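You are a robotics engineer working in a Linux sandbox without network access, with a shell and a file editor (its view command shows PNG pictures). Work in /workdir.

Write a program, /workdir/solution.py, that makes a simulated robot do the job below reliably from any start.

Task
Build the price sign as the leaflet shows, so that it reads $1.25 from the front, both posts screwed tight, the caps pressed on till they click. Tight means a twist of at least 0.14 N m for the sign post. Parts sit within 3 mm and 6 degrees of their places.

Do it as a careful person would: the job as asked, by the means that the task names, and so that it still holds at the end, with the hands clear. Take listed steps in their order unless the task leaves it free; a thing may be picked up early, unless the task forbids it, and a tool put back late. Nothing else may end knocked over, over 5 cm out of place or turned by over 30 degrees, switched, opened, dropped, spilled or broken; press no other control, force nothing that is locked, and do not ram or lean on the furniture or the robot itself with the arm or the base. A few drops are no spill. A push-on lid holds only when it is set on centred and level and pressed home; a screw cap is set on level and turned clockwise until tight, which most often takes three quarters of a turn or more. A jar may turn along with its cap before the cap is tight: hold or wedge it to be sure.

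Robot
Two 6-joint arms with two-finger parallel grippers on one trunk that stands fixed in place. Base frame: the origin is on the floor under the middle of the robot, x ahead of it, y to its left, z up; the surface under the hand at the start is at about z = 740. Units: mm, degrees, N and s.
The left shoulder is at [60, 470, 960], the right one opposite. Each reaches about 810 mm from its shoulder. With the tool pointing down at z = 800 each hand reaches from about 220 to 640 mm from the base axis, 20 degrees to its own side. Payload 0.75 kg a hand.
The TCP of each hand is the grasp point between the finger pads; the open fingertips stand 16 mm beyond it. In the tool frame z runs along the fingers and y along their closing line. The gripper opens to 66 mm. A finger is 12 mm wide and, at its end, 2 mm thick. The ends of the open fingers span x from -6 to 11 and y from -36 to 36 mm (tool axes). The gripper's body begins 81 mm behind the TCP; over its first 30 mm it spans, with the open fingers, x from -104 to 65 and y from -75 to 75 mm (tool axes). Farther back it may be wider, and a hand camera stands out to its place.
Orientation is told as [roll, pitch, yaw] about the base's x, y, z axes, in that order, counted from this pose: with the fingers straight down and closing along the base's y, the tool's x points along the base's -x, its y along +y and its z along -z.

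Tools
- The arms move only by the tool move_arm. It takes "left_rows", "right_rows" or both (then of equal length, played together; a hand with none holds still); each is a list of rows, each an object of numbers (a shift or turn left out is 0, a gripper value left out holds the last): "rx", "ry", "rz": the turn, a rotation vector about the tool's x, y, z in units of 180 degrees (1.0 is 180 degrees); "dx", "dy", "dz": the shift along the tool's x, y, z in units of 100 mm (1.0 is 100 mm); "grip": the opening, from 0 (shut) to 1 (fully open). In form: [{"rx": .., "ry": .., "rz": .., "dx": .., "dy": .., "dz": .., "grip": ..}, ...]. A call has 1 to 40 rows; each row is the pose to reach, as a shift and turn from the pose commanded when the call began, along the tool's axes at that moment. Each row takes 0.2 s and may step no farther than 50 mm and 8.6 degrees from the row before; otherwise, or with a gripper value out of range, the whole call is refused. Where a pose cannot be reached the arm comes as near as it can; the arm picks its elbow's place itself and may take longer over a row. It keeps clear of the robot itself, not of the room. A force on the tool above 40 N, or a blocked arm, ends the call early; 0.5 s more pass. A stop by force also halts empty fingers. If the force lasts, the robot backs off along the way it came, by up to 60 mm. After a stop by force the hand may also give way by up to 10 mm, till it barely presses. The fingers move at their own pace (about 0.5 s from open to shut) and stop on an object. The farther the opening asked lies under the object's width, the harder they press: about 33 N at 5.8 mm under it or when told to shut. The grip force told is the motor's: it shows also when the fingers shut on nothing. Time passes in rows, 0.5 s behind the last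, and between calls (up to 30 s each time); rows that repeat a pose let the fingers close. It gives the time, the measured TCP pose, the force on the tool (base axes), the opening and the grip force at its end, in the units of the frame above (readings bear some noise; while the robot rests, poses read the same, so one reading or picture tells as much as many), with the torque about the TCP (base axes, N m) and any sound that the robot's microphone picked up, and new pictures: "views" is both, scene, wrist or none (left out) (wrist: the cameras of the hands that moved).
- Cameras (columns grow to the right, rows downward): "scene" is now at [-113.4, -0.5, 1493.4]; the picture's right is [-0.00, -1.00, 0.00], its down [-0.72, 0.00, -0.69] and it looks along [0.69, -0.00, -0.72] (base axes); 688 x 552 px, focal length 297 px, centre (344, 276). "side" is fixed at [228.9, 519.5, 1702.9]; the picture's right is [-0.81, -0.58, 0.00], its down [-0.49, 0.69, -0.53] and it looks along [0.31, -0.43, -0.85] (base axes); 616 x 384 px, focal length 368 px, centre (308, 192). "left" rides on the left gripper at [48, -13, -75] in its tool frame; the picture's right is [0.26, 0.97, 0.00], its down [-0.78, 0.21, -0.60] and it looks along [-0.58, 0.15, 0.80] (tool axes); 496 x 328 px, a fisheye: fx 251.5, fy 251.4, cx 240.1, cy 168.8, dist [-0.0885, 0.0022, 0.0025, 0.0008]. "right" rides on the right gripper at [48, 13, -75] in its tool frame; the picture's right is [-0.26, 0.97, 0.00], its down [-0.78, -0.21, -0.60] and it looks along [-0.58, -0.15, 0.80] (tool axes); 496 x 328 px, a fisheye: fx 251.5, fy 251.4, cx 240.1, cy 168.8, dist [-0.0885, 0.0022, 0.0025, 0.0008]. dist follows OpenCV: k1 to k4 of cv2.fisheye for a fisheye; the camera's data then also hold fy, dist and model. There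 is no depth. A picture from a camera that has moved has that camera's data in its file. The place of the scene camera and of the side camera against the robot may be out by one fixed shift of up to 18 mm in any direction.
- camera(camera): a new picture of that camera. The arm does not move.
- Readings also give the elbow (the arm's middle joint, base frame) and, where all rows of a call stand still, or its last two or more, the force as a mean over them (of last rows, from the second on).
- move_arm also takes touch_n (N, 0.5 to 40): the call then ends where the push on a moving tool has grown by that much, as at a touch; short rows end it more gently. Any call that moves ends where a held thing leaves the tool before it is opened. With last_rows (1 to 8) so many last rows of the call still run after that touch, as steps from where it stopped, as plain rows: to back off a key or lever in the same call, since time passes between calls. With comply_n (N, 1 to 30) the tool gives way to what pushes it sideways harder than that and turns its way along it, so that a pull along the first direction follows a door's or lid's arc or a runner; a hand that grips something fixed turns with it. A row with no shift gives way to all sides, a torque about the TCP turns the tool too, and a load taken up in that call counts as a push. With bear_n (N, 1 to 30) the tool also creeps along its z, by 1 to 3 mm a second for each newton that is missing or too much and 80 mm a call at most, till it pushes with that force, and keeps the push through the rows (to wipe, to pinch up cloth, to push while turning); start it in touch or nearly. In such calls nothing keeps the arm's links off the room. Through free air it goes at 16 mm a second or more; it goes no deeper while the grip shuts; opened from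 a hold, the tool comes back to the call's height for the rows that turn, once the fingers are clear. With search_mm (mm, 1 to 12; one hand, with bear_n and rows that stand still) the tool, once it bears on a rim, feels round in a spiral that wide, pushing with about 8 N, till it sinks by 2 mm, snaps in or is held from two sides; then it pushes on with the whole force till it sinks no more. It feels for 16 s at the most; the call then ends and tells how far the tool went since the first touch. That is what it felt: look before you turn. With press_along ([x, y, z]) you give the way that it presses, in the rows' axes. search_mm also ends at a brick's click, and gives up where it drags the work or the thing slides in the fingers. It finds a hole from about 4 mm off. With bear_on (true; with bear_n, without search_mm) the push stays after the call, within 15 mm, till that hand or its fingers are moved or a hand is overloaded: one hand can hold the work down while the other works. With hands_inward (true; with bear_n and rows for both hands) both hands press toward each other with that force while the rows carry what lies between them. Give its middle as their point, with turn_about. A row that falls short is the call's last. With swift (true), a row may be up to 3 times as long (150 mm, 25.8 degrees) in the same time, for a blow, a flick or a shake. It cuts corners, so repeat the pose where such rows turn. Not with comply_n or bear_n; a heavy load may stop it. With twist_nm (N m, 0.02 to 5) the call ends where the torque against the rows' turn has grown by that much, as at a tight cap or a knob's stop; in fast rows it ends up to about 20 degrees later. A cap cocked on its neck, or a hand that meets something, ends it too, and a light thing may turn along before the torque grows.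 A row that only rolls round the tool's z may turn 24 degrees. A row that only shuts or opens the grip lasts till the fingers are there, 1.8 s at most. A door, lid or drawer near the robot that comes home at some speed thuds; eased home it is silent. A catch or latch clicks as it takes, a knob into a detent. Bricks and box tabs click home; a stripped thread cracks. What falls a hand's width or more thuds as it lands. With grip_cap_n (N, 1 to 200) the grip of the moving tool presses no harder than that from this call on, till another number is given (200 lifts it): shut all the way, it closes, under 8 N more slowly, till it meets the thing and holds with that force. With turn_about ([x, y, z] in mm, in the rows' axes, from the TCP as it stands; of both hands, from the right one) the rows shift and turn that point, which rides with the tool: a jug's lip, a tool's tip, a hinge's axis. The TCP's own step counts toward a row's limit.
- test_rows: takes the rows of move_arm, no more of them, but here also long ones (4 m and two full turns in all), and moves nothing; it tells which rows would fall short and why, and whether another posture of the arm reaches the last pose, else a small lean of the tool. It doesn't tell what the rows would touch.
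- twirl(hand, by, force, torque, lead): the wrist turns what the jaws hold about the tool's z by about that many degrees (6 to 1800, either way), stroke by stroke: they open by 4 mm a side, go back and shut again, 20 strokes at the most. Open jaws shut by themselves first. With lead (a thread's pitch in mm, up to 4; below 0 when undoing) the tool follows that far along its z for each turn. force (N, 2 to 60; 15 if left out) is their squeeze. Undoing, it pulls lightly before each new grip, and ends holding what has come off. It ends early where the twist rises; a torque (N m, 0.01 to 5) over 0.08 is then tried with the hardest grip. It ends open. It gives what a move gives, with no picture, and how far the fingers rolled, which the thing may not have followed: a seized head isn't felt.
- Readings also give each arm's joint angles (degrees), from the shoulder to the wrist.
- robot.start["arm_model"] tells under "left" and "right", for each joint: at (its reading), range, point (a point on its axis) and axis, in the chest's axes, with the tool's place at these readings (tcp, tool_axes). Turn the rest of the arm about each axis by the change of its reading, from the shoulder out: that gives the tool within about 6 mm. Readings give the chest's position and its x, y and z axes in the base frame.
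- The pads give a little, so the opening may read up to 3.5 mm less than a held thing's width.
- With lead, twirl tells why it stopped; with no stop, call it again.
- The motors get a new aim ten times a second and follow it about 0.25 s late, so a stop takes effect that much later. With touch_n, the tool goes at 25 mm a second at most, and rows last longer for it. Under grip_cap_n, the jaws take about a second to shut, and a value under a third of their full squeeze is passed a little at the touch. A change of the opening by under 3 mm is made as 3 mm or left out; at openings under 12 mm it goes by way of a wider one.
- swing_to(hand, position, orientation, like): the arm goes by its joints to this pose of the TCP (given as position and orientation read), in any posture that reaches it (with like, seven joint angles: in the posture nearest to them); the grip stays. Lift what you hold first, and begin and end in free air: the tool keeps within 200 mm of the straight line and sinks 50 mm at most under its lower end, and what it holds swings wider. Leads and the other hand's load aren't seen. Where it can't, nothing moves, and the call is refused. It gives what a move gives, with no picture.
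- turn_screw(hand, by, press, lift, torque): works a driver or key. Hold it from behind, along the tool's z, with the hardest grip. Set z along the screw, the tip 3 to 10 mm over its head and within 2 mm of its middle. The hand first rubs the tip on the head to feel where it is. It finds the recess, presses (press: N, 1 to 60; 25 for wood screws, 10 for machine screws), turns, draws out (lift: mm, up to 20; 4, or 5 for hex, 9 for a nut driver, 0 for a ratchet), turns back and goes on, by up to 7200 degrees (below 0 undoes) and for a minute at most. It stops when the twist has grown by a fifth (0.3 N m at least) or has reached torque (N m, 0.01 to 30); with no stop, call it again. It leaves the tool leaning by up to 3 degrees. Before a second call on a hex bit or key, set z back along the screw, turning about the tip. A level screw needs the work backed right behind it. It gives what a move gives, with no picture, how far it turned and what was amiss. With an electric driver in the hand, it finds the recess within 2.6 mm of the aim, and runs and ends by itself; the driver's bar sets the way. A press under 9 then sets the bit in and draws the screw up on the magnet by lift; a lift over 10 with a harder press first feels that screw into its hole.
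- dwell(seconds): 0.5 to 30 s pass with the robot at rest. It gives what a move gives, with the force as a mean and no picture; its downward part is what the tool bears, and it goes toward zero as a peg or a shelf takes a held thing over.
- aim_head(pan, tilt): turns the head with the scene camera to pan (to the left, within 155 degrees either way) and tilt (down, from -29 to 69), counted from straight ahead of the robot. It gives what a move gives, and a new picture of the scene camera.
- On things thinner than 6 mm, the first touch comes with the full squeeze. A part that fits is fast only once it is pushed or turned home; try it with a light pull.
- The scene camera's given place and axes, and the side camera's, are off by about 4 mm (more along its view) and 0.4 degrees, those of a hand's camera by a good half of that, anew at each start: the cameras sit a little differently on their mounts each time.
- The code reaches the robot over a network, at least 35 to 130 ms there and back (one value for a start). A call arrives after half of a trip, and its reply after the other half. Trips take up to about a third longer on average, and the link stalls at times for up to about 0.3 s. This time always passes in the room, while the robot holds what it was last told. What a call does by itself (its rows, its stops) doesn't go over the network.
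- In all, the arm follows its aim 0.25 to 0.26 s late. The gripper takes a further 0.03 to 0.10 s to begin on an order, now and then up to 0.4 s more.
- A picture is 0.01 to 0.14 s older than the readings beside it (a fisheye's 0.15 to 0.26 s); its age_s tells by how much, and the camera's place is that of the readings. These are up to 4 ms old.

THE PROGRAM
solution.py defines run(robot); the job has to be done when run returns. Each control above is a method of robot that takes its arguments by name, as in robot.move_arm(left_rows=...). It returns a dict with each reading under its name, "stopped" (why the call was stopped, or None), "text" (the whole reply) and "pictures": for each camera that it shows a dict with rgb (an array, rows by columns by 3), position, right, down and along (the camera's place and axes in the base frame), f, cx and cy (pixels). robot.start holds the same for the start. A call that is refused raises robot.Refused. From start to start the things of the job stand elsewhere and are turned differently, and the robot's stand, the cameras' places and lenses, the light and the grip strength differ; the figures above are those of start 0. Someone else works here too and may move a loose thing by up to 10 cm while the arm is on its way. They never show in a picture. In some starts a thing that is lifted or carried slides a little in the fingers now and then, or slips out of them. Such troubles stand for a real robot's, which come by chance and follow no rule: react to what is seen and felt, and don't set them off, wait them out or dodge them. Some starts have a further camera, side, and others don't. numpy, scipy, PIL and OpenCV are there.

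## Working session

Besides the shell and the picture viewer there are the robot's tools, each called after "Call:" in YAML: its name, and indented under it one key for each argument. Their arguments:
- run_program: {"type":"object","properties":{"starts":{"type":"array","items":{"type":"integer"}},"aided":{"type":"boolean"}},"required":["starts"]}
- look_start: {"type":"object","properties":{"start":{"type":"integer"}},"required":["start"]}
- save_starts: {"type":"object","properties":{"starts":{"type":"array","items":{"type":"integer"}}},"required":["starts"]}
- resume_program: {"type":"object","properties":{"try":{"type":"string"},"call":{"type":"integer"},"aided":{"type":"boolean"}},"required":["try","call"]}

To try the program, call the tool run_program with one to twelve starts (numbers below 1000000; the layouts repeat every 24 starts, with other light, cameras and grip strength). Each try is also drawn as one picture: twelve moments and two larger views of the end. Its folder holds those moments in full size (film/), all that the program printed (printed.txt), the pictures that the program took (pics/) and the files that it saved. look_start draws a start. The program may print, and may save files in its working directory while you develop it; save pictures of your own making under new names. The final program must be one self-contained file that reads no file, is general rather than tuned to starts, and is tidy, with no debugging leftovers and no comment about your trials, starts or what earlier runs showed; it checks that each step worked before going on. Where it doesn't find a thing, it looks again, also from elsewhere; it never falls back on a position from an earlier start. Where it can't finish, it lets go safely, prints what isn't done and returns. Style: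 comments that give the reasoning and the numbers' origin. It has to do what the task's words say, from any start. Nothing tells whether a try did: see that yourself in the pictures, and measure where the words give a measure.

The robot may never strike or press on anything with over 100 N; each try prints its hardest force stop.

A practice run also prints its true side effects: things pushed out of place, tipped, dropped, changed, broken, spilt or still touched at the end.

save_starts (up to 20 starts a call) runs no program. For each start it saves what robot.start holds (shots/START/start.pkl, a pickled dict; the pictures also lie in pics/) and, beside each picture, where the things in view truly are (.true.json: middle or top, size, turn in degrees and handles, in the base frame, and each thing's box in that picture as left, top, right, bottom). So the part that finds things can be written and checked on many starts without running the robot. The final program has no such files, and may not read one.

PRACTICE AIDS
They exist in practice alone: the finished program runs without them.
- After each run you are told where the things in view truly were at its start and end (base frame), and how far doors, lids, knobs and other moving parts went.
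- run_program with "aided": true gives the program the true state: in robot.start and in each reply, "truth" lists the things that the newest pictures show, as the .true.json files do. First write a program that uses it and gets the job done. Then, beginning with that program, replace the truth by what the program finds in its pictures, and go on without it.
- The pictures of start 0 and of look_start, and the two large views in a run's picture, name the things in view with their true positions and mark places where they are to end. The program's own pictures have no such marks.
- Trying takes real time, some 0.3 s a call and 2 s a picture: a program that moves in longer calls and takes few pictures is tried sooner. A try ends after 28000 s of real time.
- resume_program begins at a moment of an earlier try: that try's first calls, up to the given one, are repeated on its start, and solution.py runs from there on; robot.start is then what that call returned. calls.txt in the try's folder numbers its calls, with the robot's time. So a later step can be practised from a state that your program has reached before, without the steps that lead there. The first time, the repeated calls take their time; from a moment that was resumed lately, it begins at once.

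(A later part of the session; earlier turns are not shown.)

```bash
cd /workdir && cat src/j_handling.py src/k_site.py
```

```text
# ---------------------------------------------------------------------------
# Handling: choosing a grip that serves at both ends of a move, taking, and setting down.
# ---------------------------------------------------------------------------

PAD_MIDDLE, FINGERTIP = 3.0, 17.0  # x of the pads' middle and z of their ends, in the tool's frame
COMPASS = range(0, 360, 30)


class Grip:
    """The tool's pose in a part's frame: point lies between the pads, depth mm from the TCP toward the tips."""

    def __init__(self, point, yaw, pitch, depth, width, gape, cost, lean=0.0):
        self.point, self.yaw, self.pitch, self.width, self.cost = np.array(point, float), yaw, pitch, width, cost
        self.opening = width + gape
        self.place = pose(point, tool_axes(yaw, pitch)) @ pose((-PAD_MIDDLE, 0, -depth))
        # Leaning is for the approach alone; the shutting fingers set the part square again.
        self.approach = pose(point, tool_axes(yaw, pitch) @ rot_x(lean)) @ pose((-PAD_MIDDLE, 0, -depth))


def rail_grips():
    """Near its ends the hand may also lean about the rail, which reaches some 40 mm farther."""
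    return [Grip((x, 0, 11 + abs(lean) / 4.5), yaw, pitch, depth, 21, 20 - abs(lean) / 3,
                 abs(x) / 30 + abs(pitch) / 25 + (pitch < 0) + depth / 3 + abs(lean) / 4, lean)
            for x in (0, -20, 20, -50, 50, -80, 80) for yaw in (0, 180)
            for pitch in (0, 15, 30, 45, 58, -15, -30, -45) for depth in (9, 12)
            for lean in ((0, -7, 7, -13, 13) if abs(x) == 80 and depth == 9 else (0,))]


def tile_grips(width):
    """By the edges from the front: only a tool that points forward reaches the rack's back row."""
    return [Grip((0, 0, 66), 90, pitch, 10.5, width, 11, abs(pitch - 44) / 6) for pitch in (32, 38, 44, 50, 56)]


def card_grips(height, xs, pitches):
    """By the faces. The stand is at the end of the arm's reach, but a leaning hand pries at the card in its slot."""
    return [Grip((x, 0, height), yaw, pitch, 8, 4, 18, abs(x) / 30 + abs(pitch) / 30 + abs(lean), lean)
            for x in xs for yaw in (0, 180) for pitch in pitches for lean in (0, -2, 2, -3.5, 3.5, -5, 5, -7, 7)]


GRIPS = {
    # Upright, the post's axis is the wrist's, so that a roll of the wrist screws it in.
    "post": [Grip((2, 0, 93) @ rot_z(-yaw) * (-1, -1, 1), yaw, 0, 0, 12.6, 26, 0) for yaw in COMPASS]
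    + [Grip((0, 0, 78), yaw, pitch, 4, 12.6, 26, 1 + abs(pitch) / 30 + (pitch < 0))
       for yaw in COMPASS for pitch in (25, 45, 60, 75, -45, -60, -75)],
    "cap": [Grip((0, 0, 7), yaw, pitch, depth, 20, 20, pitch / 15 + depth / 3)
            for yaw in COMPASS for pitch in (0, 15, 30, 45) for depth in (12, 14)],
    "tile rail": rail_grips(),
    "grooved rail": rail_grips(),
    "tile": tile_grips(36),
    "point tile": tile_grips(20),
    "header card": card_grips(71, (0, -25, 25), range(-45, 46, 15)),
    "foot card": card_grips(43, (0,), (0,)),
}


class Errand:
    """Where a part is to go: poses that are equally good, the height of the straight way down to them,
    the hands that may bring it, and the grips that suit."""

    def __init__(self, places, rise, hands=HANDS, suits=lambda grip: True, play=8.0):
        self.places, self.rise, self.hands, self.suits, self.play = places, rise, hands, suits, play


def spun(kind, place):
    """The poses in which a part looks the same."""
    turns = COMPASS if kind in ROUND else (0, 180) if kind.endswith("rail") else (0,)
    return [place @ pose(R=rot_z(angle)) for angle in turns]


def stand_off(shape, grip):
    """How far back along its fingers the tool must be to have them 20 mm clear of the part."""
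    points = carry(inverse(grip.place), shape.skin)
    return FINGERTIP + 20 - min(points[np.abs(points[:, 0]) < 25, 2].min(), 0)


def state_of(place):
    return np.array([*place[:2, 3], yaw_of(place)])


def footprint(body):
    """Points of a thing's outline on the table."""
    return carry(body.pose, body.shape.skin)[:, :2]


class Handling(Finding):
    def ease(self, arm, tools, obstacles, opening):
        """How comfortable these tool poses are (larger is better), or None if one is not possible."""
        postures = []
        for T in tools:
            postures.append(arm.aim(T, 1))
            if reserve(postures[-1]) < 0 or np.abs(postures[-1] - postures[0]).max() > 70:
                return None
        room = 16.0
        for q, T in zip(postures, tools):
            solids = arm.solids(q, opening, T)
            if above_table(solids[:2]) < 1.2 or above_table(solids[2:]) < 10:
                return None
            # The fingers' place is known best, so they may come closest.
            room = min(room, clearance(solids[2:], obstacles, room + 4) - 4, clearance(solids[:2], obstacles, room))
            if room < 1.0:
                return None
        return room / 5 + min(20, *map(reserve, postures)) / 6

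    def ease_of_taking(self, arm, part, place, grip):
        tool = place @ grip.approach
        tools = [tool, tool @ pose((0, 0, -stand_off(part.shape, grip))), shifted(tool, 25 * UP)]
        return self.ease(arm, tools, self.obstacles(arm, [part], other_arm=False), grip.opening)

    def easiest_place(self, arm, part, grip, errand):
        obstacles, best = self.obstacles(arm, [part], other_arm=False), (None, None)
        for place in errand.places:
            tool = place @ grip.place
            tools = [tool, shifted(tool, errand.rise * UP), tool @ pose((0, 0, -stand_off(part.shape, grip) + 15))]
            ease = self.ease(arm, tools, obstacles, grip.width + errand.play)
            if ease is not None:
                # Of equally easy poses the one that leaves the wrist near the middle of its range.
                ease -= abs(joints(arm.hand, tool @ pose((0, 0, -3)))[5]) / 200 if part.kind in ROUND else 0
                best = max(best, (ease, place), key=lambda pair: -99 if pair[0] is None else pair[0])
        return best

    def takings(self, part, place, errand, most):
        """The best few (score, arm, grip) with which the part can be taken from a place."""
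        found = []
        for grip in sorted(filter(errand.suits, GRIPS[part.kind]), key=lambda grip: grip.cost):
            if len(found) >= most and grip.cost > 6.6 - sorted(score for score, _, _ in found)[-most]:
                break  # no ease can make up for this cost
            for hand in errand.hands:
                ease = self.ease_of_taking(self.arms[hand], part, place, grip)
                if ease is not None:
                    roll = joints(hand, place @ grip.approach @ pose((0, 0, -6)))
                    found.append((ease - grip.cost - (0 if roll is None else abs(roll[5]) / 150), self.arms[hand], grip))
        return sorted(found, key=lambda item: -item[0])

    def choose(self, part, errand, takings, tries=4):
        """The (arm, grip, place) that is best over both ends, or None."""
        found = []
        for score, arm, grip in takings:
            ease, place = self.easiest_place(arm, part, grip, errand)
            if ease is not None:
                found.append((score + ease, arm, grip, place))
                if len(found) >= tries:
                    break
        return max(found, key=lambda item: item[0])[1:] if found else None

    def spots(self, part, keep_clear, toward):
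        """Free places on the table, those nearest to a point first."""
        others = [footprint(body) for body in self.bodies if body is not part and body.parent is None]
        taken = cKDTree(np.vstack(others + [keep_clear]))
        yaws = (0,) if part.kind in ROUND else range(-90, 90, 15)
        grid = itertools.product(range(240, 580, 20), range(-360, 620, 20), yaws)
        outline, berth = part.shape.skin[part.shape.skin[:, 2] == 0][::3], 55 if part.kind in ROUND else 28
        for x, y, yaw in sorted(grid, key=lambda spot: length(spot[:2] - np.array(toward))):
            points = carry(standing(x, y, yaw), outline)[:, :2]
            if points[:, 0].min() > 215 and points[:, 1].min() > -400 and taken.query(points)[0].min() > berth:
                yield standing(x, y, yaw)

    def relocate(self, part, keep_clear, toward, then=None):
        """Sets a part down near a point, if possible where it can be taken for the errand that follows."""
        takings, fallback = self.ways_to_take(part, Errand([], 0), 12)[:30], None
        for spot in itertools.islice(self.spots(part, keep_clear, toward), 150):
            step = self.choose(part, Errand(spun(part.kind, spot), 30, play=20), takings, 2)
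            fallback = fallback or step
            if step and (then is None or self.choose(part, then, self.takings(part, spot, then, 2), 1)):
                break
        else:
            step = fallback
        if step is None:
            raise Stuck("the %s cannot be moved from where it is" % part.kind)
        arm, grip, place = step
        self.take(arm, part, grip)
        self.set_down(arm, grip, place)

    def ways_to_take(self, part, errand, most):
        if part.missing:
            raise Stuck("the %s is not found" % part.kind)
        if isinstance(part.parent, Arm):
            arm = part.parent
            return [(0.0, arm, arm.hold)] if arm.hand in errand.hands and errand.suits(arm.hold) else []
        return self.takings(part, part.pose, errand, most)

    def plan(self, part, errand):
        return self.choose(part, errand, self.ways_to_take(part, errand, 4))

    def fetch(self, part, errand, keep_clear, toward):
        """Takes a part in a grip that suits the errand, if need be after setting it down within reach."""
        for _ in range(3):
            step = self.plan(part, errand)
            if step:
                self.take(step[0], part, step[1])
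                return step
            if part.kind not in LOOKS:
                break  # tiles and cards do not stand by themselves
            self.relocate(part, keep_clear, toward, errand)
        raise Stuck("no grip on the %s suits" % part.kind)

    def steer(self, arm, goal, shift, angle, tries=2):
        """Small moves until the tool is within so many mm and degrees of a pose. Tells whether it was so at once."""
        for done in range(tries):
            miss = gap(arm.pose, goal)
            if length(miss[:3]) < shift and length(miss[3:]) < angle:
                return done == 0
            self.slide(arm, goal, 40)
        return False

    def confirm(self, part, *arms):
        if self.look(*arms).get(part, 0.0) < SEEN:
            # The next look is to search more widely.
            self.belief.loosen(part, self.slack(part))
            part.checked = False
            raise Stuck("the %s is not where it was" % part.kind)

    def approach(self, arm, goal, distances, opening=None):
        """Travels to the first of these distances from which goal(distance) can be reached, and gives it."""
        for distance in distances:
            if reserve(arm.aim(goal(distance))) > -3 and arm.aim(goal(distance)) is not None:
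                break
        self.travel(arm, goal(distance), opening, distance)
        return distance

    def close_in(self, arm, part, grip):
        """Brings the open fingers round a part, looking twice on the way."""
        away = stand_off(part.shape, grip)

        def goal(back=0.0):
            return part.pose @ grip.approach @ pose((0, 0, -back))

        self.approach(arm, goal, (away + 15, away, away - 10), FULL_OPENING)
        self.confirm(part, arm)
        self.slide(arm, goal(away - 12), 70, grip.opening)
        self.confirm(part, arm)
        self.steer(arm, goal(away - 12), 2.0, 2.0)
        if self.slide(arm, goal(), 50):
            raise Stuck("the fingers ran into something at the %s" % part.kind)
        self.steer(arm, goal(), 1.2, 1.2)

    def clasp(self, arm, grip, what):
        self.grip(arm, 0)
        if not grip.width - 3.5 < arm.opening < grip.width + 2:
            shut = arm.opening
            self.grip(arm, grip.opening)
            raise Stuck("the fingers shut to %.1f mm on the %s" % (shut, what))

    def take(self, arm, part, grip):
        if arm.held is not part:
            self.close_in(arm, part, grip)
            self.clasp(arm, grip, part.kind)
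            self.belief.attach(part, arm)
            arm.held, arm.hold = part, grip
            self.square_up(arm, grip)
            self.lift(arm)
        self.check_hold(arm)

    def lift(self, arm):
        """Lifts the held part straight up, till it is clear of what it stood in or hung on."""
        part, obstacles = arm.held, self.obstacles(arm, other_arm=False)
        height = next((h for h in range(25, 140, 10) if clearance([(part.shape, shifted(part.pose, h * UP))], obstacles, 4) >= 4), 25)
        for share in (1.0, 0.75, 0.55):
            path = self.line(arm, shifted(arm.pose, share * height * UP))
            if path:
                return self.follow(arm, path, 50, free=False)

    def square_up(self, arm, grip):
        """The pads have centred the part and turned its faces to theirs."""
        part = arm.held
        seat = part.place @ grip.place
        ideal = pose((seat[0, 3], 0, seat[2, 3]), rot_y(turn_of(seat[:3, :3])[1])) @ inverse(grip.place)
        self.belief.put(part, arm, ideal, np.zeros(6))
        self.belief.loosen(part, spread_about(grip.place, sigmas((1.2, 0.4, 1.2), (0.7, 2.0, 0.7))))

    def holds(self, arm):
        return arm.held is not None and arm.opening > max(arm.hold.width - 4, 0.8)

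    def check_hold(self, arm, *eyes, jolted=True):
        if not self.holds(arm):
            raise Stuck("the %s has slipped out" % arm.held.kind)
        self.belief.loosen(arm.held, self.slack(arm.held) / (9 if jolted else 60))
        self.confirm(arm.held, arm, *eyes)

    def tool_for(self, arm, place):
        """The tool's pose that brings the held part to a place."""
        return place @ inverse(arm.held.place)

    def let_go(self, arm, opening):
        part, arm.held = arm.held, None
        self.grip(arm, opening)
        self.belief.attach(part, None, sigmas(1.0, 1.0))

    def back_off(self, arm, by):
        for share in (1.0, 0.7, 0.4):
            path = self.line(arm, arm.pose @ pose((0, 0, -by * share)))
            if path:
                return self.follow(arm, path, 80)

    def set_down(self, arm, grip, place):
        part = arm.held
        self.travel(arm, self.tool_for(arm, shifted(place, 25 * UP)))
        self.check_hold(arm)
        self.slide(arm, self.tool_for(arm, shifted(place, 5 * UP)), 50)
        self.slide(arm, self.tool_for(arm, shifted(place, -1.5 * UP)), 25, free=False)
        self.let_go(arm, grip.opening)
        self.lay(part, standing(*state_of(part.pose)), 3.5, 1.5)
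        self.back_off(arm, stand_off(part.shape, grip))
        self.confirm(part, arm)


# ---------------------------------------------------------------------------
# Bringing the base to where both arms can work on it. It is too wide for the fingers,
# so it is slid over the table by its studs.
# ---------------------------------------------------------------------------

# The left arm must stand upright over both studs, and the right one must face the slots.
SITE = (370.0, 135.0, -28.0)
STUDS = np.array([(-STUD_X, STUD_Y), (STUD_X, STUD_Y)])
BASE_HALF = np.array([132.0, 47.5])
FRICTION_RADIUS = 131.0  # the base rubs on its corners; this decides how it swings behind a stud
SLIDING_FORCE = 9.0
REGRIP_COST, CLEARING_COST = 200.0, 700.0  # in mm of sliding


def on_base(states, points):
    """Where points of the base lie for each of its states (x, y, yaw)."""
    c, s = np.cos(np.radians(states[:, 2:3])), np.sin(np.radians(states[:, 2:3]))
    x, y = np.asarray(points, float).T
    return np.stack([states[:, 0:1] + c * x - s * y, states[:, 1:2] + s * x + c * y], -1)


def from_base(states, points):
    """For each state of the base, how far each point lies from it."""
    c, s = np.cos(np.radians(states[:, 2:3])), np.sin(np.radians(states[:, 2:3]))
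    x, y = points[:, 0] - states[:, 0:1], points[:, 1] - states[:, 1:2]
    return np.hypot(np.maximum(np.abs(c * x + s * y) - BASE_HALF[0], 0),
                    np.maximum(np.abs(c * y - s * x) - BASE_HALF[1], 0))


BASE_CORNERS = BASE_HALF * [(1, 1), (1, -1), (-1, -1), (-1, 1)]


def site_reserve(states):
    """By how many mm a state of the base is within what the later steps need."""
    left = 572 - length(on_base(states, STUDS) - SHOULDER["left"][:2]).max(1)
    wrists = on_base(states, [(x, STUD_Y - 141) for x in SLOT_X[::4]])  # the right one's, pitched by 45 degrees
    right = 578 - length(wrists - SHOULDER["right"][:2]).max(1)
    deck = on_base(states, BASE_CORNERS)[..., 0].min(1) - 200
    return np.min([left, right, deck, 2 * (20 - np.abs(wrap(states[:, 2] - SITE[2])))], 0)


def slides():
    """Short pulls at either stud: the stud, the pull's length, and, in the base's frame,
    the base's step (x, y, yaw) and the force that it takes (x, y)."""
    found = []
    for stud, reach, angle in itertools.product((0, 1), (24.0, 9.0), np.radians(COMPASS)):
        across = np.array([-STUDS[stud, 1], STUDS[stud, 0]])
        pull = reach * np.array([np.cos(angle), np.sin(angle)])
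        # Dry friction: the base turns by the pull's moment over the friction radius squared.
        force = np.linalg.solve(np.eye(2) + np.outer(across, across) / FRICTION_RADIUS ** 2, pull)
        yaw = np.degrees(across @ force / FRICTION_RADIUS ** 2)
        found.append((stud, reach, *(STUDS[stud] + pull - rot_z(yaw)[:2, :2] @ STUDS[stud]), yaw,
                      *(SLIDING_FORCE * force / np.hypot(length(force), across @ force / FRICTION_RADIUS))))
    return np.array(found)


SLIDES = slides()


def plan_slide(start, fixed, loose, barred):
    """A* over the base's states. loose lists (points, berth, is tall) of things that can be cleared away;
    no stud can be taken near the points in barred. Gives the states, the slides between them,
    and the indices of the things in the way."""
    steps, first = SLIDES, np.array([start])
    berths = [min(berth, from_base(first, points).min() - 2) for points, berth, _ in loose]
    wall = min(12, from_base(first, fixed).min() - 2)
    deck = min(205, on_base(first, BASE_CORNERS)[..., 0].min() - 2)
    site = on_base(np.array([SITE]), STUDS)
    nodes = np.zeros((1000000, 9))  # x, y, yaw, stud, things hit (bits), cost, parent, is a goal, last slide
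    nodes[0], count = (*start, -1, 0, 0, -1, 0, 0), 1
    cheapest = np.full((100, 100, 72, 2), np.inf)  # for cells of 10 mm and 5 degrees
    waiting, guesses = np.array([0]), np.zeros(1)
    while len(waiting) and count < len(nodes) - 300 * len(steps):
        order = np.argsort(guesses)
        now = min(300, np.sum(guesses <= guesses[order[0]] + 25))
        batch, waiting, guesses = waiting[order[:now]], waiting[order[now:]], guesses[order[now:]]
        if nodes[batch, 7].any():
            way = [nodes[batch[nodes[batch, 7] > 0][0]]]
            while way[0][6] >= 0:
                way.insert(0, nodes[int(way[0][6])])
            way = np.array(way)
            return way[:, :3], steps[way[1:, 8].astype(int)], [i for i in range(len(loose)) if int(way[-1, 4]) >> i & 1]
        old, step = np.repeat(nodes[batch], len(steps), 0), np.tile(steps, (len(batch), 1))
        new = np.c_[on_base(nodes[batch], steps[:, 2:4]).reshape(-1, 2), old[:, 2] + step[:, 4], step[:, 0], old[:, 4:6],
                    np.repeat(batch, len(steps)), 0 * old[:, 0], np.tile(np.arange(len(steps)), len(batch))]
        held = np.where(step[:, :1] == 0, *on_base(new, STUDS).swapaxes(0, 1))
        reach = np.min([length(held - SHOULDER[hand][:2]) for hand in HANDS], 0)
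        # The fingers have to be set anew for another stud, and also where the force takes another line.
        change = 1 - np.abs(np.sum(unit(step[:, 5:]) * unit(steps[old[:, 8].astype(int), 5:]), 1))
        new[:, 5] += (step[:, 1] * (1 + np.maximum(reach - 570, 0) / 60) + 2
                      + REGRIP_COST * np.where(old[:, 3] == step[:, 0], 0.6 * np.sqrt(np.abs(change)), 1))
        cells = np.ravel_multi_index(np.round(new[:, :4] / (10, 10, 5, 1)).astype(int).T, cheapest.shape, "wrap")
        corners = on_base(new, BASE_CORNERS)[..., 0]
        keep = ((new[:, 5] < cheapest.flat[cells] - 10) & (reach < 700) & (held[:, 0] > 245) & (corners.min(1) > deck)
                & (corners.max(1) < 740))
        for point in barred:
            keep &= (old[:, 3] == step[:, 0]) | (length(held - point) > 60)
        keep[keep] = from_base(new[keep], fixed).min(1) > wall
        new, held, cells = new[keep], held[keep], cells[keep]
        studs, goal, hit = on_base(new, STUDS), site_reserve(new) > 9, new[:, 4].astype(int)
        for i, (points, berth, tall) in enumerate(loose):
            near = from_base(new, points).min(1) < np.where(goal, berth + 6, berths[i])
            if tall:  # in the way of the hand as well
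                near |= np.where(goal, length(studs - points.mean(0)).min(1), length(held - points.mean(0))) < 80
            new[:, 5] += CLEARING_COST * (near & (hit >> i & 1 == 0))
            hit |= near.astype(int) << i
        new[:, 4], new[:, 7] = hit, goal
        order = np.argsort(new[:, 5])
        order = order[np.unique(cells[order], return_index=True)[1]]
        order = order[new[order, 5] < cheapest.flat[cells[order]] - 10]
        cheapest.flat[cells[order]] = new[order, 5]
        new, fresh = new[order], count + np.arange(len(order))
        nodes[fresh], count = new, count + len(order)
        # A degree of turn takes about 4 mm of pull.
        ahead = np.maximum(1.3 * (length(studs[order] - site).max(1) - 25), 4.5 * (np.abs(wrap(new[:, 2] - SITE[2])) - 15))
        waiting, guesses = np.r_[waiting, fresh], np.r_[guesses, new[:, 5] + np.maximum(ahead, 0)]
    raise Stuck("the base has no way to its working place")


def thinned(points, cell=14.0):
    return points[np.unique(np.round(points / cell), axis=0, return_index=True)[1]]


class Siting(Handling):
    def place_base(self, base):
        barred, swept = [], footprint(base)
        for _ in range(30):
            loose = [body for body in self.bodies if body.parent is None and body.kind in GRIPS]
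            if any(body.lost for body in (base, *loose)):
                raise Stuck("something is no longer where it was")
            things = [(thinned(footprint(body)), 24 if body.kind == "post" else 14, body.kind == "post") for body in loose]
            start = state_of(base.pose)
            if site_reserve(start[None])[0] > 0:
                return
            fixed = thinned(np.vstack([footprint(body) for body in self.all("rack", "stand")]), 25)
            studs = on_base(start[None], STUDS)[0]
            if barred and all(length(stud - barred).min() < 36 for stud in studs):
                # Neither stud can be got at, and only the posts are tall enough to be the reason.
                barred = []
                self.clear_away(min(self.all("post"), key=lambda post: length(studs - post.pose[:2, 3]).min()), swept)
                continue
            states, steps, hit = plan_slide(start, fixed, things, barred)
            swept = thinned(on_base(states, base.shape.skin[:, :2]).reshape(-1, 2))
            if hit:
                self.clear_away(min((loose[i] for i in hit), key=lambda body: body.kind != "post"), swept)
            elif not self.pull(base, states, steps):
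                barred.append(studs[int(steps[0, 0])])
        raise Stuck("the base does not come to its working place")

    def clear_away(self, part, swept):
        self.relocate(part, swept, (380, 400) if part.kind in ROUND else (300, -20))

    def stud_grip(self, base, places, steps):
        """The (number of steps, arm, grip) that gets the base farthest."""
        options = []
        for arm, yaw, pitch in itertools.product(self.arms.values(), range(0, 360, 15), (0, 20, 35, 48)):
            grip = Grip((*STUDS[int(steps[0, 0])], 25.5 + pitch / 40), yaw, pitch, 9 + pitch / 30, 7.6, 24, pitch / 20)
            # Pulled along the pads rather than across them, the stud creeps by up to 13 % of the way.
            along = np.abs(steps[:, 5:] @ rot_z(yaw)[:2, 0]) / SLIDING_FORCE
            creep = np.cumsum(steps[:, 1] * 0.13 * np.maximum(along - 0.35, 0.03) / 0.55)
            path = [joints(arm.hand, places[0] @ grip.place)]
            for place in places[1:1 + np.sum(creep < 4)]:
                q = joints(arm.hand, place @ grip.place)
                if min(reserve(q), reserve(path[0])) < 4 or np.abs(q - path[-1]).max() > 45:
                    break
                path.append(q)
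            if len(path) > 1:
                options.append((len(path) - grip.cost / 3 - creep[len(path) - 2] / 3 - abs(path[0][5]) / 300, path, arm, grip))
        best = (-99.0, 0, None, None)
        for score, path, arm, grip in sorted(options, key=lambda option: -option[0]):
            if score > best[0] and self.ease_of_taking(arm, base, base.pose, grip) is not None:
                obstacles = self.obstacles(arm, [base], other_arm=False)
                free = np.argmax([self.room(arm, q, obstacles, 12, 8) < 10 for q in path[1:]] + [True])
                if free and score + 1 + free - len(path) > best[0]:
                    best = (score + 1 + free - len(path), free, arm, grip)
        return best[1:]

    def pull(self, base, states, steps):
        """Slides the base through as many of the states as one grip on a stud allows."""
        other = (steps[:, 0] != steps[0, 0]) | (np.abs(states[1:, 2] - states[0, 2]) > 75)
        steps = steps[:np.argmax(np.r_[other, True])]
        places = [standing(*state) for state in states[:len(steps) + 1]]
        count, arm, grip = self.stud_grip(base, places, steps)
        if arm is None:
            return False
        self.make_room(arm, [joints(arm.hand, place @ grip.place) for place in places[:count + 1]])
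        self.close_in(arm, base, grip)
        self.clasp(arm, grip, "stud")
        seat, now = inverse(base.pose) @ arm.pose, base.pose @ inverse(places[0])
        effort, stopped = 1.0, None
        for i in list(range(count)) + [count - 1]:
            goal = now @ places[i + 1] @ seat
            q, force = arm.aim(goal), places[i][:3, :2] @ steps[i, 5:]
            stopped = q is None or self.follow(arm, [q], 70, push=effort * force, free=False)
            if stopped:
                break
            # The force is only known roughly: go by how far the hand is left behind.
            strain = give(arm.hand, q, force) / np.sqrt(SOFTNESS)
            effort = np.clip(effort + 0.7 * ((q - arm.q) / np.sqrt(SOFTNESS)) @ strain / (strain @ strain), 0.3, 1.8)
        self.relax(arm)
        self.grip(arm, grip.opening)
        self.lay(base, standing(*state_of(arm.pose @ inverse(seat))), 8.0, 6.0)
        self.back_off(arm, 70)
        self.grip(arm, FULL_OPENING)
        self.confirm(base, arm)
        return True
```

```bash
cd /workdir && cat src/rec.py mk.py && cat mock.py
```

```text
# ---- development only ----
import pickle, zlib, time, traceback, os, base64, sys, io
np.set_printoptions(precision=2, suppress=True, linewidth=220)
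LOG = open('log.txt', 'w')
def log(*a):
    print(*a, file=LOG); LOG.flush()
class TimeUp(Exception): pass
class Recorder:
    def __init__(s, robot, n=0, limit=1e9):
        s._r = robot; s.start = robot.start; s.Refused = robot.Refused; s.n = n; s.clock = 0; s.truth = {}; s.limit = limit
        s.file = open('log.pk', 'wb'); s.keep('start', {}, robot.start)
    def keep(s, name, kw, r):
        r = dict(r)
        if r.get('pictures'): r['pictures'] = {k: dict(p, rgb=cv2.imencode('.png', np.asarray(p['rgb']), [cv2.IMWRITE_PNG_COMPRESSION, 1])[1]) for k, p in r['pictures'].items()}
        pickle.dump((name, kw, r, s.n), s.file); s.file.flush()
    def note(s, tag, data): pickle.dump(('note', tag, data, s.n), s.file)
    def __getattr__(s, name):
        f = getattr(s._r, name)
        def g(**kw):
            if s.clock > s.limit: raise TimeUp()
            s.n += 1
            try: r = f(**kw)
            except s.Refused as e: log(f'  #{s.n} REFUSED {name}', str(e)[:300]); s.n -= REFUSED_NOT_COUNTED; raise
            s.keep(name, kw, r); s.clock = r.get('clock', s.clock)
            if name == 'camera':
                for t in r.get('truth') or []: s.truth[t['name'], round(t['centre'][0] / 8), round(t['centre'][1] / 8)] = (s.n, t)
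            opts = {k: v for k, v in kw.items() if not k.endswith('_rows') and k not in ('like', 'position', 'orientation', 'seconds', 'camera')}
            known = ('clock', 'left_', 'right_', 'chest', 'head pan', 'truth', 'left joints allow', 'right joints allow', 'taken', 'stops so far')
            extra = ' / '.join(l for l in r['text'].split('\n') if not l.startswith(known))[:500]
            if r.get('stopped') or extra or (opts and name not in ('swing_to', 'aim_head')):
                h = kw.get('hand', 'left' if 'left_rows' in kw else 'right')
                log(f'  #{s.n} t={s.clock} {name} {h} {opts} -> p{r.get(h + "_position")} F{r.get(h + "_contact_force")} T{r.get(h + "_torque")} w{r.get(h + "_grip_width")} |', extra)
            return r
        return g
REFUSED_NOT_COUNTED = 0
def dev_draw(view, outlines, scale=2, gamma=0.7):
    im = (255 * (view.rgb[..., ::-1] / 255) ** gamma).astype(np.uint8)
    im = cv2.resize(im, None, fx=scale, fy=scale, interpolation=cv2.INTER_CUBIC)
    for o, good in outlines:
        if not len(o.pixels): continue
        ok = (o.weights * (np.abs(o.offsets) < 1.0)).max(1) > 0.15
        for p, g in zip(o.pixels, ok):
            cv2.circle(im, tuple(np.round(((p + .5) * scale - .5) * 16).astype(int)), 11, ((0, 255, 0) if g else (255, 0, 255)) if good else (255, 255, 0), -1, cv2.LINE_AA, 4)
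    return im[::-1, ::-1] if view.dist is not None else im
def dev_state(job):
    return dict(arms={h: (a.q.copy(), a.opening, a.pose.copy(), a.camera.pose.copy()) for h, a in job.arms.items()},
                bodies=[(b.kind, b.pose.copy(), b.lost, getattr(b.parent, 'hand', None) or (job.bodies.index(b.parent) if b.parent else None)) for b in job.bodies])
SHORT = {'tile rail': 'Trail', 'grooved rail': 'Grail', 'point tile': 'pt', 'header card': 'head', 'foot card': 'foot'}
def dev_pickle(job):
    ids = {id(v): ('g', k) for k, v in globals().items() if isinstance(v, type) and v.__module__ == Body.__module__}
    ids.update({id(v): ('s', k) for k, v in SHAPES.items()}); ids[id(job.robot)] = ('r', 0); ids[id(job.views)] = ('v', 0)
    class P(pickle.Pickler):
        def persistent_id(self, o): return ids.get(id(o))
    reply = job.reply; job.reply = {k: v for k, v in reply.items() if k != 'pictures'}
    f = io.BytesIO(); P(f).dump(job); job.reply = reply
    return f.getvalue()
def dev_dump(job, tag):
    os.makedirs('ck', exist_ok=True); r = job.robot
    open(f'ck/{r.n:04d}_{"".join(c if c.isalnum() else "_" for c in tag)}.pkl', 'wb').write(dev_pickle(job))
def dev_load(robot, blob):
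    class U(pickle.Unpickler):
        def persistent_load(self, k): return globals()[k[1]] if k[0] == 'g' else SHAPES[k[1]] if k[0] == 's' else robot if k[0] == 'r' else []
    return U(io.BytesIO(blob)).load()
def trace(cls, name, before=None, after=None):
    f = getattr(cls, name)
    def say(mark, self, g, *a, **k):
        try: log(f' {mark}{name} #{self.robot.n} t={self.robot.clock}', g(self, *a, **k))
        except Exception as e: log('trace failed', name, repr(e))
    def g(self, *a, **k):
        if before: say('>', self, before, *a, **k)
        out = f(self, *a, **k)
        if after: say('<', self, after, out, *a, **k)
        return out
    setattr(cls, name, g)
def truth_of(R, part, far=30):
    c = carry(part.pose, (part.shape.low + part.shape.high) / 2); key = part.kind.split()[-1]
    ts = [(n, t) for n, t in R.robot.truth.values() if length(np.array(t['centre']) - c) < far and t['name'].endswith(key)]
    if not ts: return f'est {c.round(1)}'
    n, t = max(ts, key=lambda x: (x[0], -length(np.array(x[1]['centre']) - c)))
    return f"est {c.round(1)} true@{n} {t['centre']} yaw {t['yaw']} tilt {t['tilt']}"
def f2(v): return '[' + ' '.join('%.2f' % x for x in np.ravel(v)) + ']'
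def dev_patch():
    study0, picture0, enter0 = Room.study, Room.picture, Fitting.enter
    def study(self, view, camera):
        t = time.process_time(); r = self.robot; name = getattr(camera.parent, 'hand', 'scene'); n = getattr(view, 'n', r.n)
        if KEEP_BELIEFS: r.note('before', (n, name, zlib.compress(dev_pickle(self), 1)))
        out = study0(self, view, camera)
        log(f'    look #{n} {name[0]}:', ', '.join(f'{SHORT.get(b.kind, b.kind)}{"*" * isinstance(b.parent, Arm)} {m.share:.2f}/{len(m.outline.pixels)} d{length(m.moved[:3]):.1f}' for b, m in out.items()))
        os.makedirs('dbg', exist_ok=True); cv2.imwrite(f'dbg/{n:04d}_{name}.jpg', dev_draw(view, [(m.outline, m.share >= SEEN) for m in out.values()]))
        r.note('look', (n, name, dev_state(self)))
        return out
    def picture(self, arm):
        v = picture0(self, arm); v.n = self.robot.n; return v
    def enter(self, arm, seat, rim, depth, *a, **k):
        SEAT[:] = [seat]; log(f' >enter #{self.robot.n} t={self.robot.clock}', arm.hand, arm.held.kind, rim, depth)
        try: return enter0(self, arm, seat, rim, depth, *a, **k)
        finally: SEAT.clear()
    Room.study, Room.picture, Fitting.enter = study, picture, enter
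    def wrap_it(f, name):
        def g(self, a, *x, **k):
            out = f(self, a, *x, **k)
            if SEAT and a.held: log(f'     {name} #{self.robot.n}', f2(SEAT[0].miss(a.held)), 'sd', f2(np.sqrt(np.diag(self.belief.doubt(a.held, SEAT[0].parent)))[:3]) if name == 'check_hold' else '', 'F', self.reply[a.hand + '_contact_force'], 'w', a.opening)
            return out
        return g
    for name, cls in (('slide', Rig), ('creep', Rig), ('check_hold', Handling)): setattr(cls, name, wrap_it(getattr(cls, name), name))
    trace(Siting, 'pull', lambda R, b, st, sp: (int(sp[0, 0]), st[0], st[-1], len(st)), lambda R, o, b, st, sp: (o, state_of(b.pose)))
    trace(Finding, 'search', None, lambda R, o, b, v, c: (b.kind, o, truth_of(R, b) if o else ''))
    trace(Finding, 'peer', lambda R, p, *a: p)
    trace(Finding, 'read_tiles', None, lambda R, o, r: {k: (t.place[0, 3].round(), t.place[1, 3].round()) for k, t in o.items()})
    trace(Handling, 'take', lambda R, a, p, g: (a.hand, p.kind, g.point, g.yaw, g.pitch, truth_of(R, p)), lambda R, o, a, p, g: (a.opening, f2(gap(pose(), p.place @ g.place))))
    trace(Handling, 'set_down', lambda R, a, g, p: (a.hand, a.held.kind, state_of(p)))
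    trace(Handling, 'clasp', None, lambda R, o, a, g, w: (w, a.opening, R.reply[a.hand + '_grasp_force']))
    trace(Building, 'roll', None, lambda R, o, a, to, **k: (round(to), a.q[5].round(1), o, a.pose[:3, 3], a.opening))
    trace(Building, 'foot_grip', None, lambda R, o, p: (o[0].hand, o[1].yaw, o[1].pitch, truth_of(R, p), dict((k.kind, round(v)) for k, v in R.turned.items() if k is p)))
    trace(Fitting, 'watch', None, lambda R, o, w, t, p: (R.other(w).pose[:3, 3] - p, R.other(w).pose[:3, 2]))
    trace(Fitting, 'is_home', None, lambda R, o, p, s: (p.kind, o, f2(s.miss(p)), truth_of(R, p)))
    trace(Fitting, 'press', lambda R, a, f: (a.hand, f, a.pose[:3, 3], R.reply[a.hand + '_contact_force']), lambda R, o, a, f: (o, a.pose[:3, 3]))
    trace(Fitting, 'press_on', lambda R, p, x, f: (p.kind, x, f))
    trace(Fitting, 'line_up', None, lambda R, o, *a: round(o, 2))
    trace(Fitting, 'lower', lambda R, a, s, h: h)
    trace(Rig, 'relax', lambda R, a: (a.hand, a.q, 'F', R.reply[a.hand + '_contact_force'], 'T', R.reply[a.hand + '_torque'], 'w', a.opening))
    trace(Rig, 'anchor', lambda R, a: (a.hand, a.q), lambda R, o, a: a.q)
    trace(Job, 'get_clear', lambda R: [(b.kind, b.pose[:3, 3].round()) for b in R.bodies if b.lost])
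SEAT, KEEP_BELIEFS, RESUME = [], True, None
def dev_main(limit=1400, tries=3, skip=(), last=None):
    def run(robot):
        global TRIES, print
        TRIES = tries; dev_patch(); r = Recorder(robot, RESUME[0] if RESUME else 0, limit); report = []; say = print
        def print(*a, file=None):
            if file: return say(*a, file=file)
            e = sys.exc_info()[1]; where = ' '.join(f.name for f in traceback.extract_tb(e.__traceback__)[1:] if f.name != 'g') if e else ''
            log(f'!! #{r.n} t={r.clock}', *a, '@', where); report.append(' '.join(map(str, a))[:90])
        try:
            R = dev_load(r, RESUME[1]) if RESUME else Job(r)
            for i, (name, step) in enumerate(R.steps()):
                if i < getattr(R, 'dev_step', 0) or any(s in name for s in skip): continue
                R.dev_step = i; dev_dump(R, name); log(f'== {name} #{r.n} t={r.clock} cpu={time.process_time():.0f}')
                if not R.attempt(name, step):
                    report.append('FAILED ' + name); log('FAILED', name)
                    if i < 4 or any(a.held for a in R.arms.values()): break
                if last and last in name: break
            log(f'== finish #{r.n} t={r.clock}'); R.finish()
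            for b in R.bodies: log('   end', b.kind, f2(gap(R.base.pose, b.pose)), truth_of(R, b))
        except Exception as e: log(traceback.format_exc()); report.append('EXC ' + repr(e)[:100])
        say(f't={r.clock}', '; '.join(report))
    return run
# mk.py 'dev_main args' [checkpoint.pkl]: development solution.py ;  mk.py final
import sys, base64, zlib
from dev import source
s = source()
if sys.argv[1] != 'final':
    s += open('/workdir/src/rec.py').read()
    if len(sys.argv) > 2:
        s += "RESUME = (%d, zlib.decompress(base64.b64decode(%r)))\n" % (int(sys.argv[2].split('/')[-1][:4]), base64.b64encode(zlib.compress(open(sys.argv[2], 'rb').read())))
    s += open(sys.argv[1]).read() if sys.argv[1].endswith('.py') else 'run = dev_main(%s)\n' % sys.argv[1]
open('/workdir/solution.py', 'w').write(s); compile(s, 'solution.py', 'exec'); print(len(s))
# offline kinematic mock: python mock.py 'code using R' layouts...
from dev import *; exec(source()); from lay import things; import traceback
KINDS = {'sign base': 'base', 'sign post': 'post', 'post cap': 'cap', 'tile rail': 'tile rail', 'grooved rail': 'grooved rail'}
class Mock:
    class Refused(Exception): pass
    def __init__(s):
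        s.cmd={h:forward(h,REST[h]+sag(h,REST[h])) for h in HANDS}; s.q={h:REST[h].copy() for h in HANDS}; s.w={h:66. for h in HANDS}; s.clock=0; s.n=0; s.strain={h:0 for h in HANDS}; s.start=s.reply()
    def reply(s):
        r=dict(clock=s.clock,stopped=None,text='',pictures={})
        for h in HANDS:
            T=forward(h,s.q[h]); r[h+'_position']=T[:3,3]; r[h+'_orientation']=Rotation.from_matrix(T[:3,:3]@DOWN).as_euler('xyz',degrees=True); r[h+'_joint angles']=np.insert(s.q[h],2,0); r[h+'_grip_width']=s.w[h]; r[h+'_contact_force']=np.zeros(3); r[h+'_torque']=UP*.3
        return r
    def move_arm(s,**k):
        s.n+=1
        for h in HANDS:
            rows=k.get(h+'_rows')
            if rows:
                assert len(rows)<=40; prev=pose(); s.clock+=.2*len(rows)+.6
                for w in rows:
                    T=nudge(np.array([w[k] for k in("dx","dy","dz","rx","ry","rz")])*sigmas(100.,180.)); g=gap(prev,T); prev=T
                    assert length(g[:3])<=50 and (length(g[3:])<=8.6 or length(g[:5])<.01 and abs(g[5])<=24),g
                    if 'grip' in w: s.w[h]=w['grip']*66
                s.cmd[h]=s.cmd[h]@T
        return s.reply()
    def dwell(s,seconds): s.n+=1; s.clock+=seconds+.4; return s.reply()
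def patch():
    f0=Rig.follow
    def follow(self,arm,path,*a,**k):
        assert all(q is not None for q in path)
        self.robot.q[arm.hand]=np.array(path[-1]); out=f0(self,arm,path,*a,**k)
        if k.get('push') is not None and abs(k['push'][2])>10: self.clicks+=1
        return 'torque' if 'twist_nm' in k else out
    Rig.follow=follow
    c0=Rig.creep
    def creep(self,arm,by): self.robot.q[arm.hand]=arm.q+by; return c0(self,arm,by)
    Rig.creep=creep
    def look(self,*arms):
        self.call('dwell',seconds=.5)
        for b in self.all('post'):
            if b.parent is self.base: b.place=b.place.copy(); b.place[2,3]=POST_SEAT
        return {b:1. for b in self.bodies}
    Finding.look=look
    def clasp(self,arm,grip,what): self.grip(arm,grip.width); V and print('   %s takes %s yaw %d pitch %d at %s t=%d'%(arm.hand,what,grip.yaw,grip.pitch,grip.point,self.robot.clock)); LOG.append(what[:2]+what[-1]+':'+arm.hand[0]+str(grip.pitch)+('/%d'%gap(grip.place,grip.approach)[3].round() if 'card' in what else ''))
    Handling.clasp=clasp
    r0=Building.roll
    def roll(self,arm,to,**k):
        r0(self,arm,to,**k); self.robot.q[arm.hand][5]=to; self.read(self.robot.reply()); return 'torque' if k else None
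    Building.roll=roll
V=False; LOG=[]
def world(s,cls,seed=0):
    R=cls(Mock()); rng=np.random.default_rng(seed+s)
    for a in R.arms.values():
        a.command=R.robot.cmd[a.hand]
        if seed: a.errors[:]=rng.normal(size=len(ARM_SIGMAS))*ARM_SIGMAS; a.refresh()
    for t in things(s):
        x,y,_=t['centre']; n=t['name']
        if n in KINDS: R.add(KINDS[n],standing(x,y,t['yaw']),np.zeros(6))
        if n=='five tile':
            rack=R.add('rack',standing(588,y-78,-90),np.zeros(6))
            for (k,p),sign in zip(CONTENTS['rack'],'53$.271'): R.tiles[sign]=R.add(k,pose(p),np.zeros(6),rack)
        if n=='red header card':
            st=R.add('stand',standing(638,y,-90),np.zeros(6)); R.add('header card',pose((0,22,4.5)),np.zeros(6),st); R.add('foot card',pose((0,-22,4.5)),np.zeros(6),st)
    for b in R.bodies: b.checked=True
    R.base=R.all('base')[0]
    return R
if __name__=='__main__':
    patch(); V='-v' in sys.argv; cls=Job if 'Job' in globals() else Building; seed=int(next((a[2:] for a in sys.argv if a.startswith('-s')),0))
    for s in [int(a) for a in sys.argv[1:] if a[0]!='-'] or range(24):
        R=world(s,cls,seed); t=time.process_time(); LOG.clear(); err=''
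        try:
            for name,step in list(R.steps())[1:]: step()
            R.finish()
        except Stuck as e: err='STUCK '+name+': '+str(e)+' '+' '.join(f.name for f in traceback.extract_tb(e.__traceback__)[2:])
        print(s,'cpu %.0f'%(time.process_time()-t),'t=%d'%R.robot.clock,' '.join(LOG),err,flush=True)
```

```bash
cd /workdir && ls runs | tail -30 && f=$(ls -d runs/016_start* | head -1) && awk '/    def bring/,/    def leave/' $f/solution.py && awk '/    def follow/,/    def line/' $f/solution.py && cat t66.py st.py
```

```text
016_start30
016_start32
016_start34
016_start36
016_start38
016_start41
016_start42
016_start45
016_start47
017_start41
018_start48
018_start49
018_start50
018_start51
018_start52
018_start53
018_start54
018_start55
018_start56
018_start57
018_start58
018_start59
019_start0
019_start1
019_start2
019_start3
019_start4
019_start5
019_start6
019_start7
    def bring(self, arm, seat, watched=(0, 0, 0), lean=pose()):
        """Carries the held part to just above its seat; watched is the point of it that the other hand looks at."""
        def goal(height):
            return self.tool_for(arm, seat.pose(seat.entry) @ lean @ pose(UP * height))

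        obstacles, postures = self.obstacles(arm, other_arm=False), {h: arm.aim(goal(h)) for h in (22, 40, 60, 78)}
        clear = [h for h, q in postures.items() if q is not None and self.room(arm, q, obstacles, 16) >= 16]
        self.approach(arm, goal, clear[:1] + [22, 14])
        self.watch(arm, [goal(10), goal(-min(seat.entry, 15) * (lean[2, 2] == 1))], carry(seat.pose(seat.entry), watched))
        self.check_hold(arm, self.other(arm))
        self.slide(arm, goal(7), 50)

    def enter(self, arm, seat, rim, depth, lean=pose()):
        """Lowers the held part past the rim that is so high above its place, to so many mm below that.
        The arm is so soft that a miss presses with a few newtons only."""
        part = arm.held
        self.check_hold(arm, self.other(arm))
        for aside in DITHER:
            def goal(height):
                return seat.pose(rim + height) @ standing(*aside, z=0) @ lean

            # Always downward, as a joint that turns back scatters most.
            for height in (5.0, 3.7, 2.4):
                self.slide(arm, self.tool_for(arm, goal(height)), 30)
                ends = carry(inverse(goal(height)) @ part.pose, [(x, 0, 0) for x in seat.ends])
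                if np.max(length(ends[:, :2] - [(x, 0) for x in seat.ends])) < 0.5:
                    break
            self.slide(arm, self.tool_for(arm, goal(-depth)), 20, free=False)
            self.check_hold(arm, self.other(arm))
            if seat.heights(part).max() < rim - 0.4 * depth:
                return
            self.slide(arm, self.tool_for(arm, goal(8)), 40, free=False)
            self.check_hold(arm, self.other(arm))
        raise Stuck("the %s does not go in" % part.kind)

    def leave(self, arm, seat, opening, back):
    def follow(self, arm, path, speed, opening=None, push=None, free=True, **options):
        """Goes along joint postures at about speed mm/s, easing in and out. The command leads each joint
        by its sag and by its friction in the direction it moves, so that the arm arrives where asked.
        push is a force that the tool is to exert on the way; only free moves teach about the friction."""
        hand, path = arm.hand, np.array([arm.q, *path])
        poses = [forward(hand, q) for q in path]
        steps = np.array([gap(A, B) for A, B in zip(poses, poses[1:])])
        # In rows of 0.2 s; a degree counts as 5 mm, which keeps the turns within the rows' limit.
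        rows = np.r_[0, np.cumsum(np.maximum(length(steps[:, :3]), 5 * length(steps[:, 3:])) + 1e-6)] / (0.2 * speed)
        count = int(np.ceil(rows[-1] + min(rows[-1], 2.0)))
        ease = np.minimum(np.arange(count) + 1, np.arange(count, 0, -1)).clip(max=3)
        way = np.array([np.interp(np.cumsum(ease) / ease.sum() * rows[-1], rows, column) for column in path.T]).T
        commanded = joints(hand, arm.command)
        lead = arm.lags.mean(0) if commanded is None else np.clip(commanded - arm.q - sag(hand, arm.q), *arm.lags)
        at, heading, commands = arm.q.copy(), np.zeros(6), []
        for q in way:
            # Starting a joint scatters it by 0.12 degrees, so for less it is left alone.
            moves = (np.abs(q - at) > 0.12) | (np.sign(q - at) * heading > 0)
            heading, at = np.where(moves, np.sign(q - at), heading), np.where(moves, q, at)
            lead = np.where(moves, np.where(heading > 0, arm.lags[1], arm.lags[0]), lead)
            commands.append(forward(hand, at + sag(hand, at) + lead + (0 if push is None else give(hand, at, push))))
        stopped = self.play(arm, in_steps(arm.command, commands), opening, **options)
        miss = (at - arm.q) * np.abs(heading)
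        if free and not stopped and np.abs(miss).max() < 2.0:
            # Half of a miss is the scatter of single moves; a quarter holds for the other direction too.
            arm.lags = arm.lags + miss * np.where([heading < 0, heading > 0], 0.5, 0.25)
            half = np.clip(np.diff(arm.lags, axis=0) / 2, 0.5 * FRICTION, 2 * FRICTION)
            arm.lags = np.clip(arm.lags.mean(0), -2.5, 2.5) + half * [[-1], [1]]
        return stopped

    def line(self, arm, goal, start=None, step=12.0):
from dev import *; import re,collections
T=[]
for d in sorted(glob.glob('runs/016_*')):
    s=int(d.split('start')[1]); ev=[]; ent=None
    for l in open(d+'/log.txt'):
        m=re.match(r' >enter #(\d+) t=\S+ (\w+) (.*) (\S+) (\S+)$',l)
        if m: ent=dict(hand=m[2],kind=m[3],rim=float(m[4]),depth=float(m[5])); ev=[]
        m=re.match(r'     (\w+) #(\d+) \[(.*?)\]',l)
        if m:
            ev.append((m[1],np.array(m[3].split(),float)))
            if m[1]=='check_hold' and len(ev)>2 and ev[-2][0]==ev[-3][0]=='slide':
                T.append(dict(s=s,**ent,before=ev[-3][1],last=ev[-2][1],seen=ev[-1][1],ok=ev[-1][1][2]<ent['rim']-.4*ent['depth']))
ims=[]
for kinds in (('tile','point tile'),('grooved rail',),('cap',)):
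    U=[t for t in T if t['kind'] in kinds]; ok=np.array([t['ok'] for t in U]); print(kinds,len(U),ok.sum())
    for key in ('before','seen'):
        P=np.array([t[key] for t in U]); ims.append(scatter(P[:,0],P[:,1],(-3,3),(-3,3),ok,f'{kinds[0]} {key} x,y',W=330,H=300))
    P=np.array([t['seen'] for t in U]); r=U[0]['rim']; ims.append(scatter(P[:,0],P[:,2]-r,(-3,3),(-8,4),ok,'seen x,z',W=330,H=300)); ims.append(scatter(P[:,1],P[:,2]-r,(-3,3),(-8,4),ok,'seen y,z',W=330,H=300))
sheet(ims,4)
# st.py run: tries per entry, troubles, step times
import sys,re,glob,collections
import numpy as np
T=collections.defaultdict(list); dur=collections.defaultdict(list)
for d in sorted(glob.glob(f'runs/{int(sys.argv[1]):03d}_*')):
    s=d.split('start')[1]; cur=None; last=None
    for l in open(d+'/log.txt'):
        m=re.match(r' >enter #\d+ t=\S+ \w+ (.*) (\S+) \S+$',l)
        if m: cur=[s,0]; T[m[1]+' '+m[2][:4]].append(cur)
        if l.startswith('     check_hold'): cur[1]+=1
        m=re.match(r'== (.*) #\d+ t=(\S+)',l)
        if m:
            if last: dur[last[0]].append(float(m[2])-last[1])
            last=(m[1],float(m[2]))
for k,v in T.items(): print(k,len(v),'retries:',' '.join(f'{s}:{n//2}' for s,n in v if n!=2))
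print('; '.join(f'{k[-14:]} {np.median(v):.0f}/{max(v):.0f}' for k,v in dur.items()))
```

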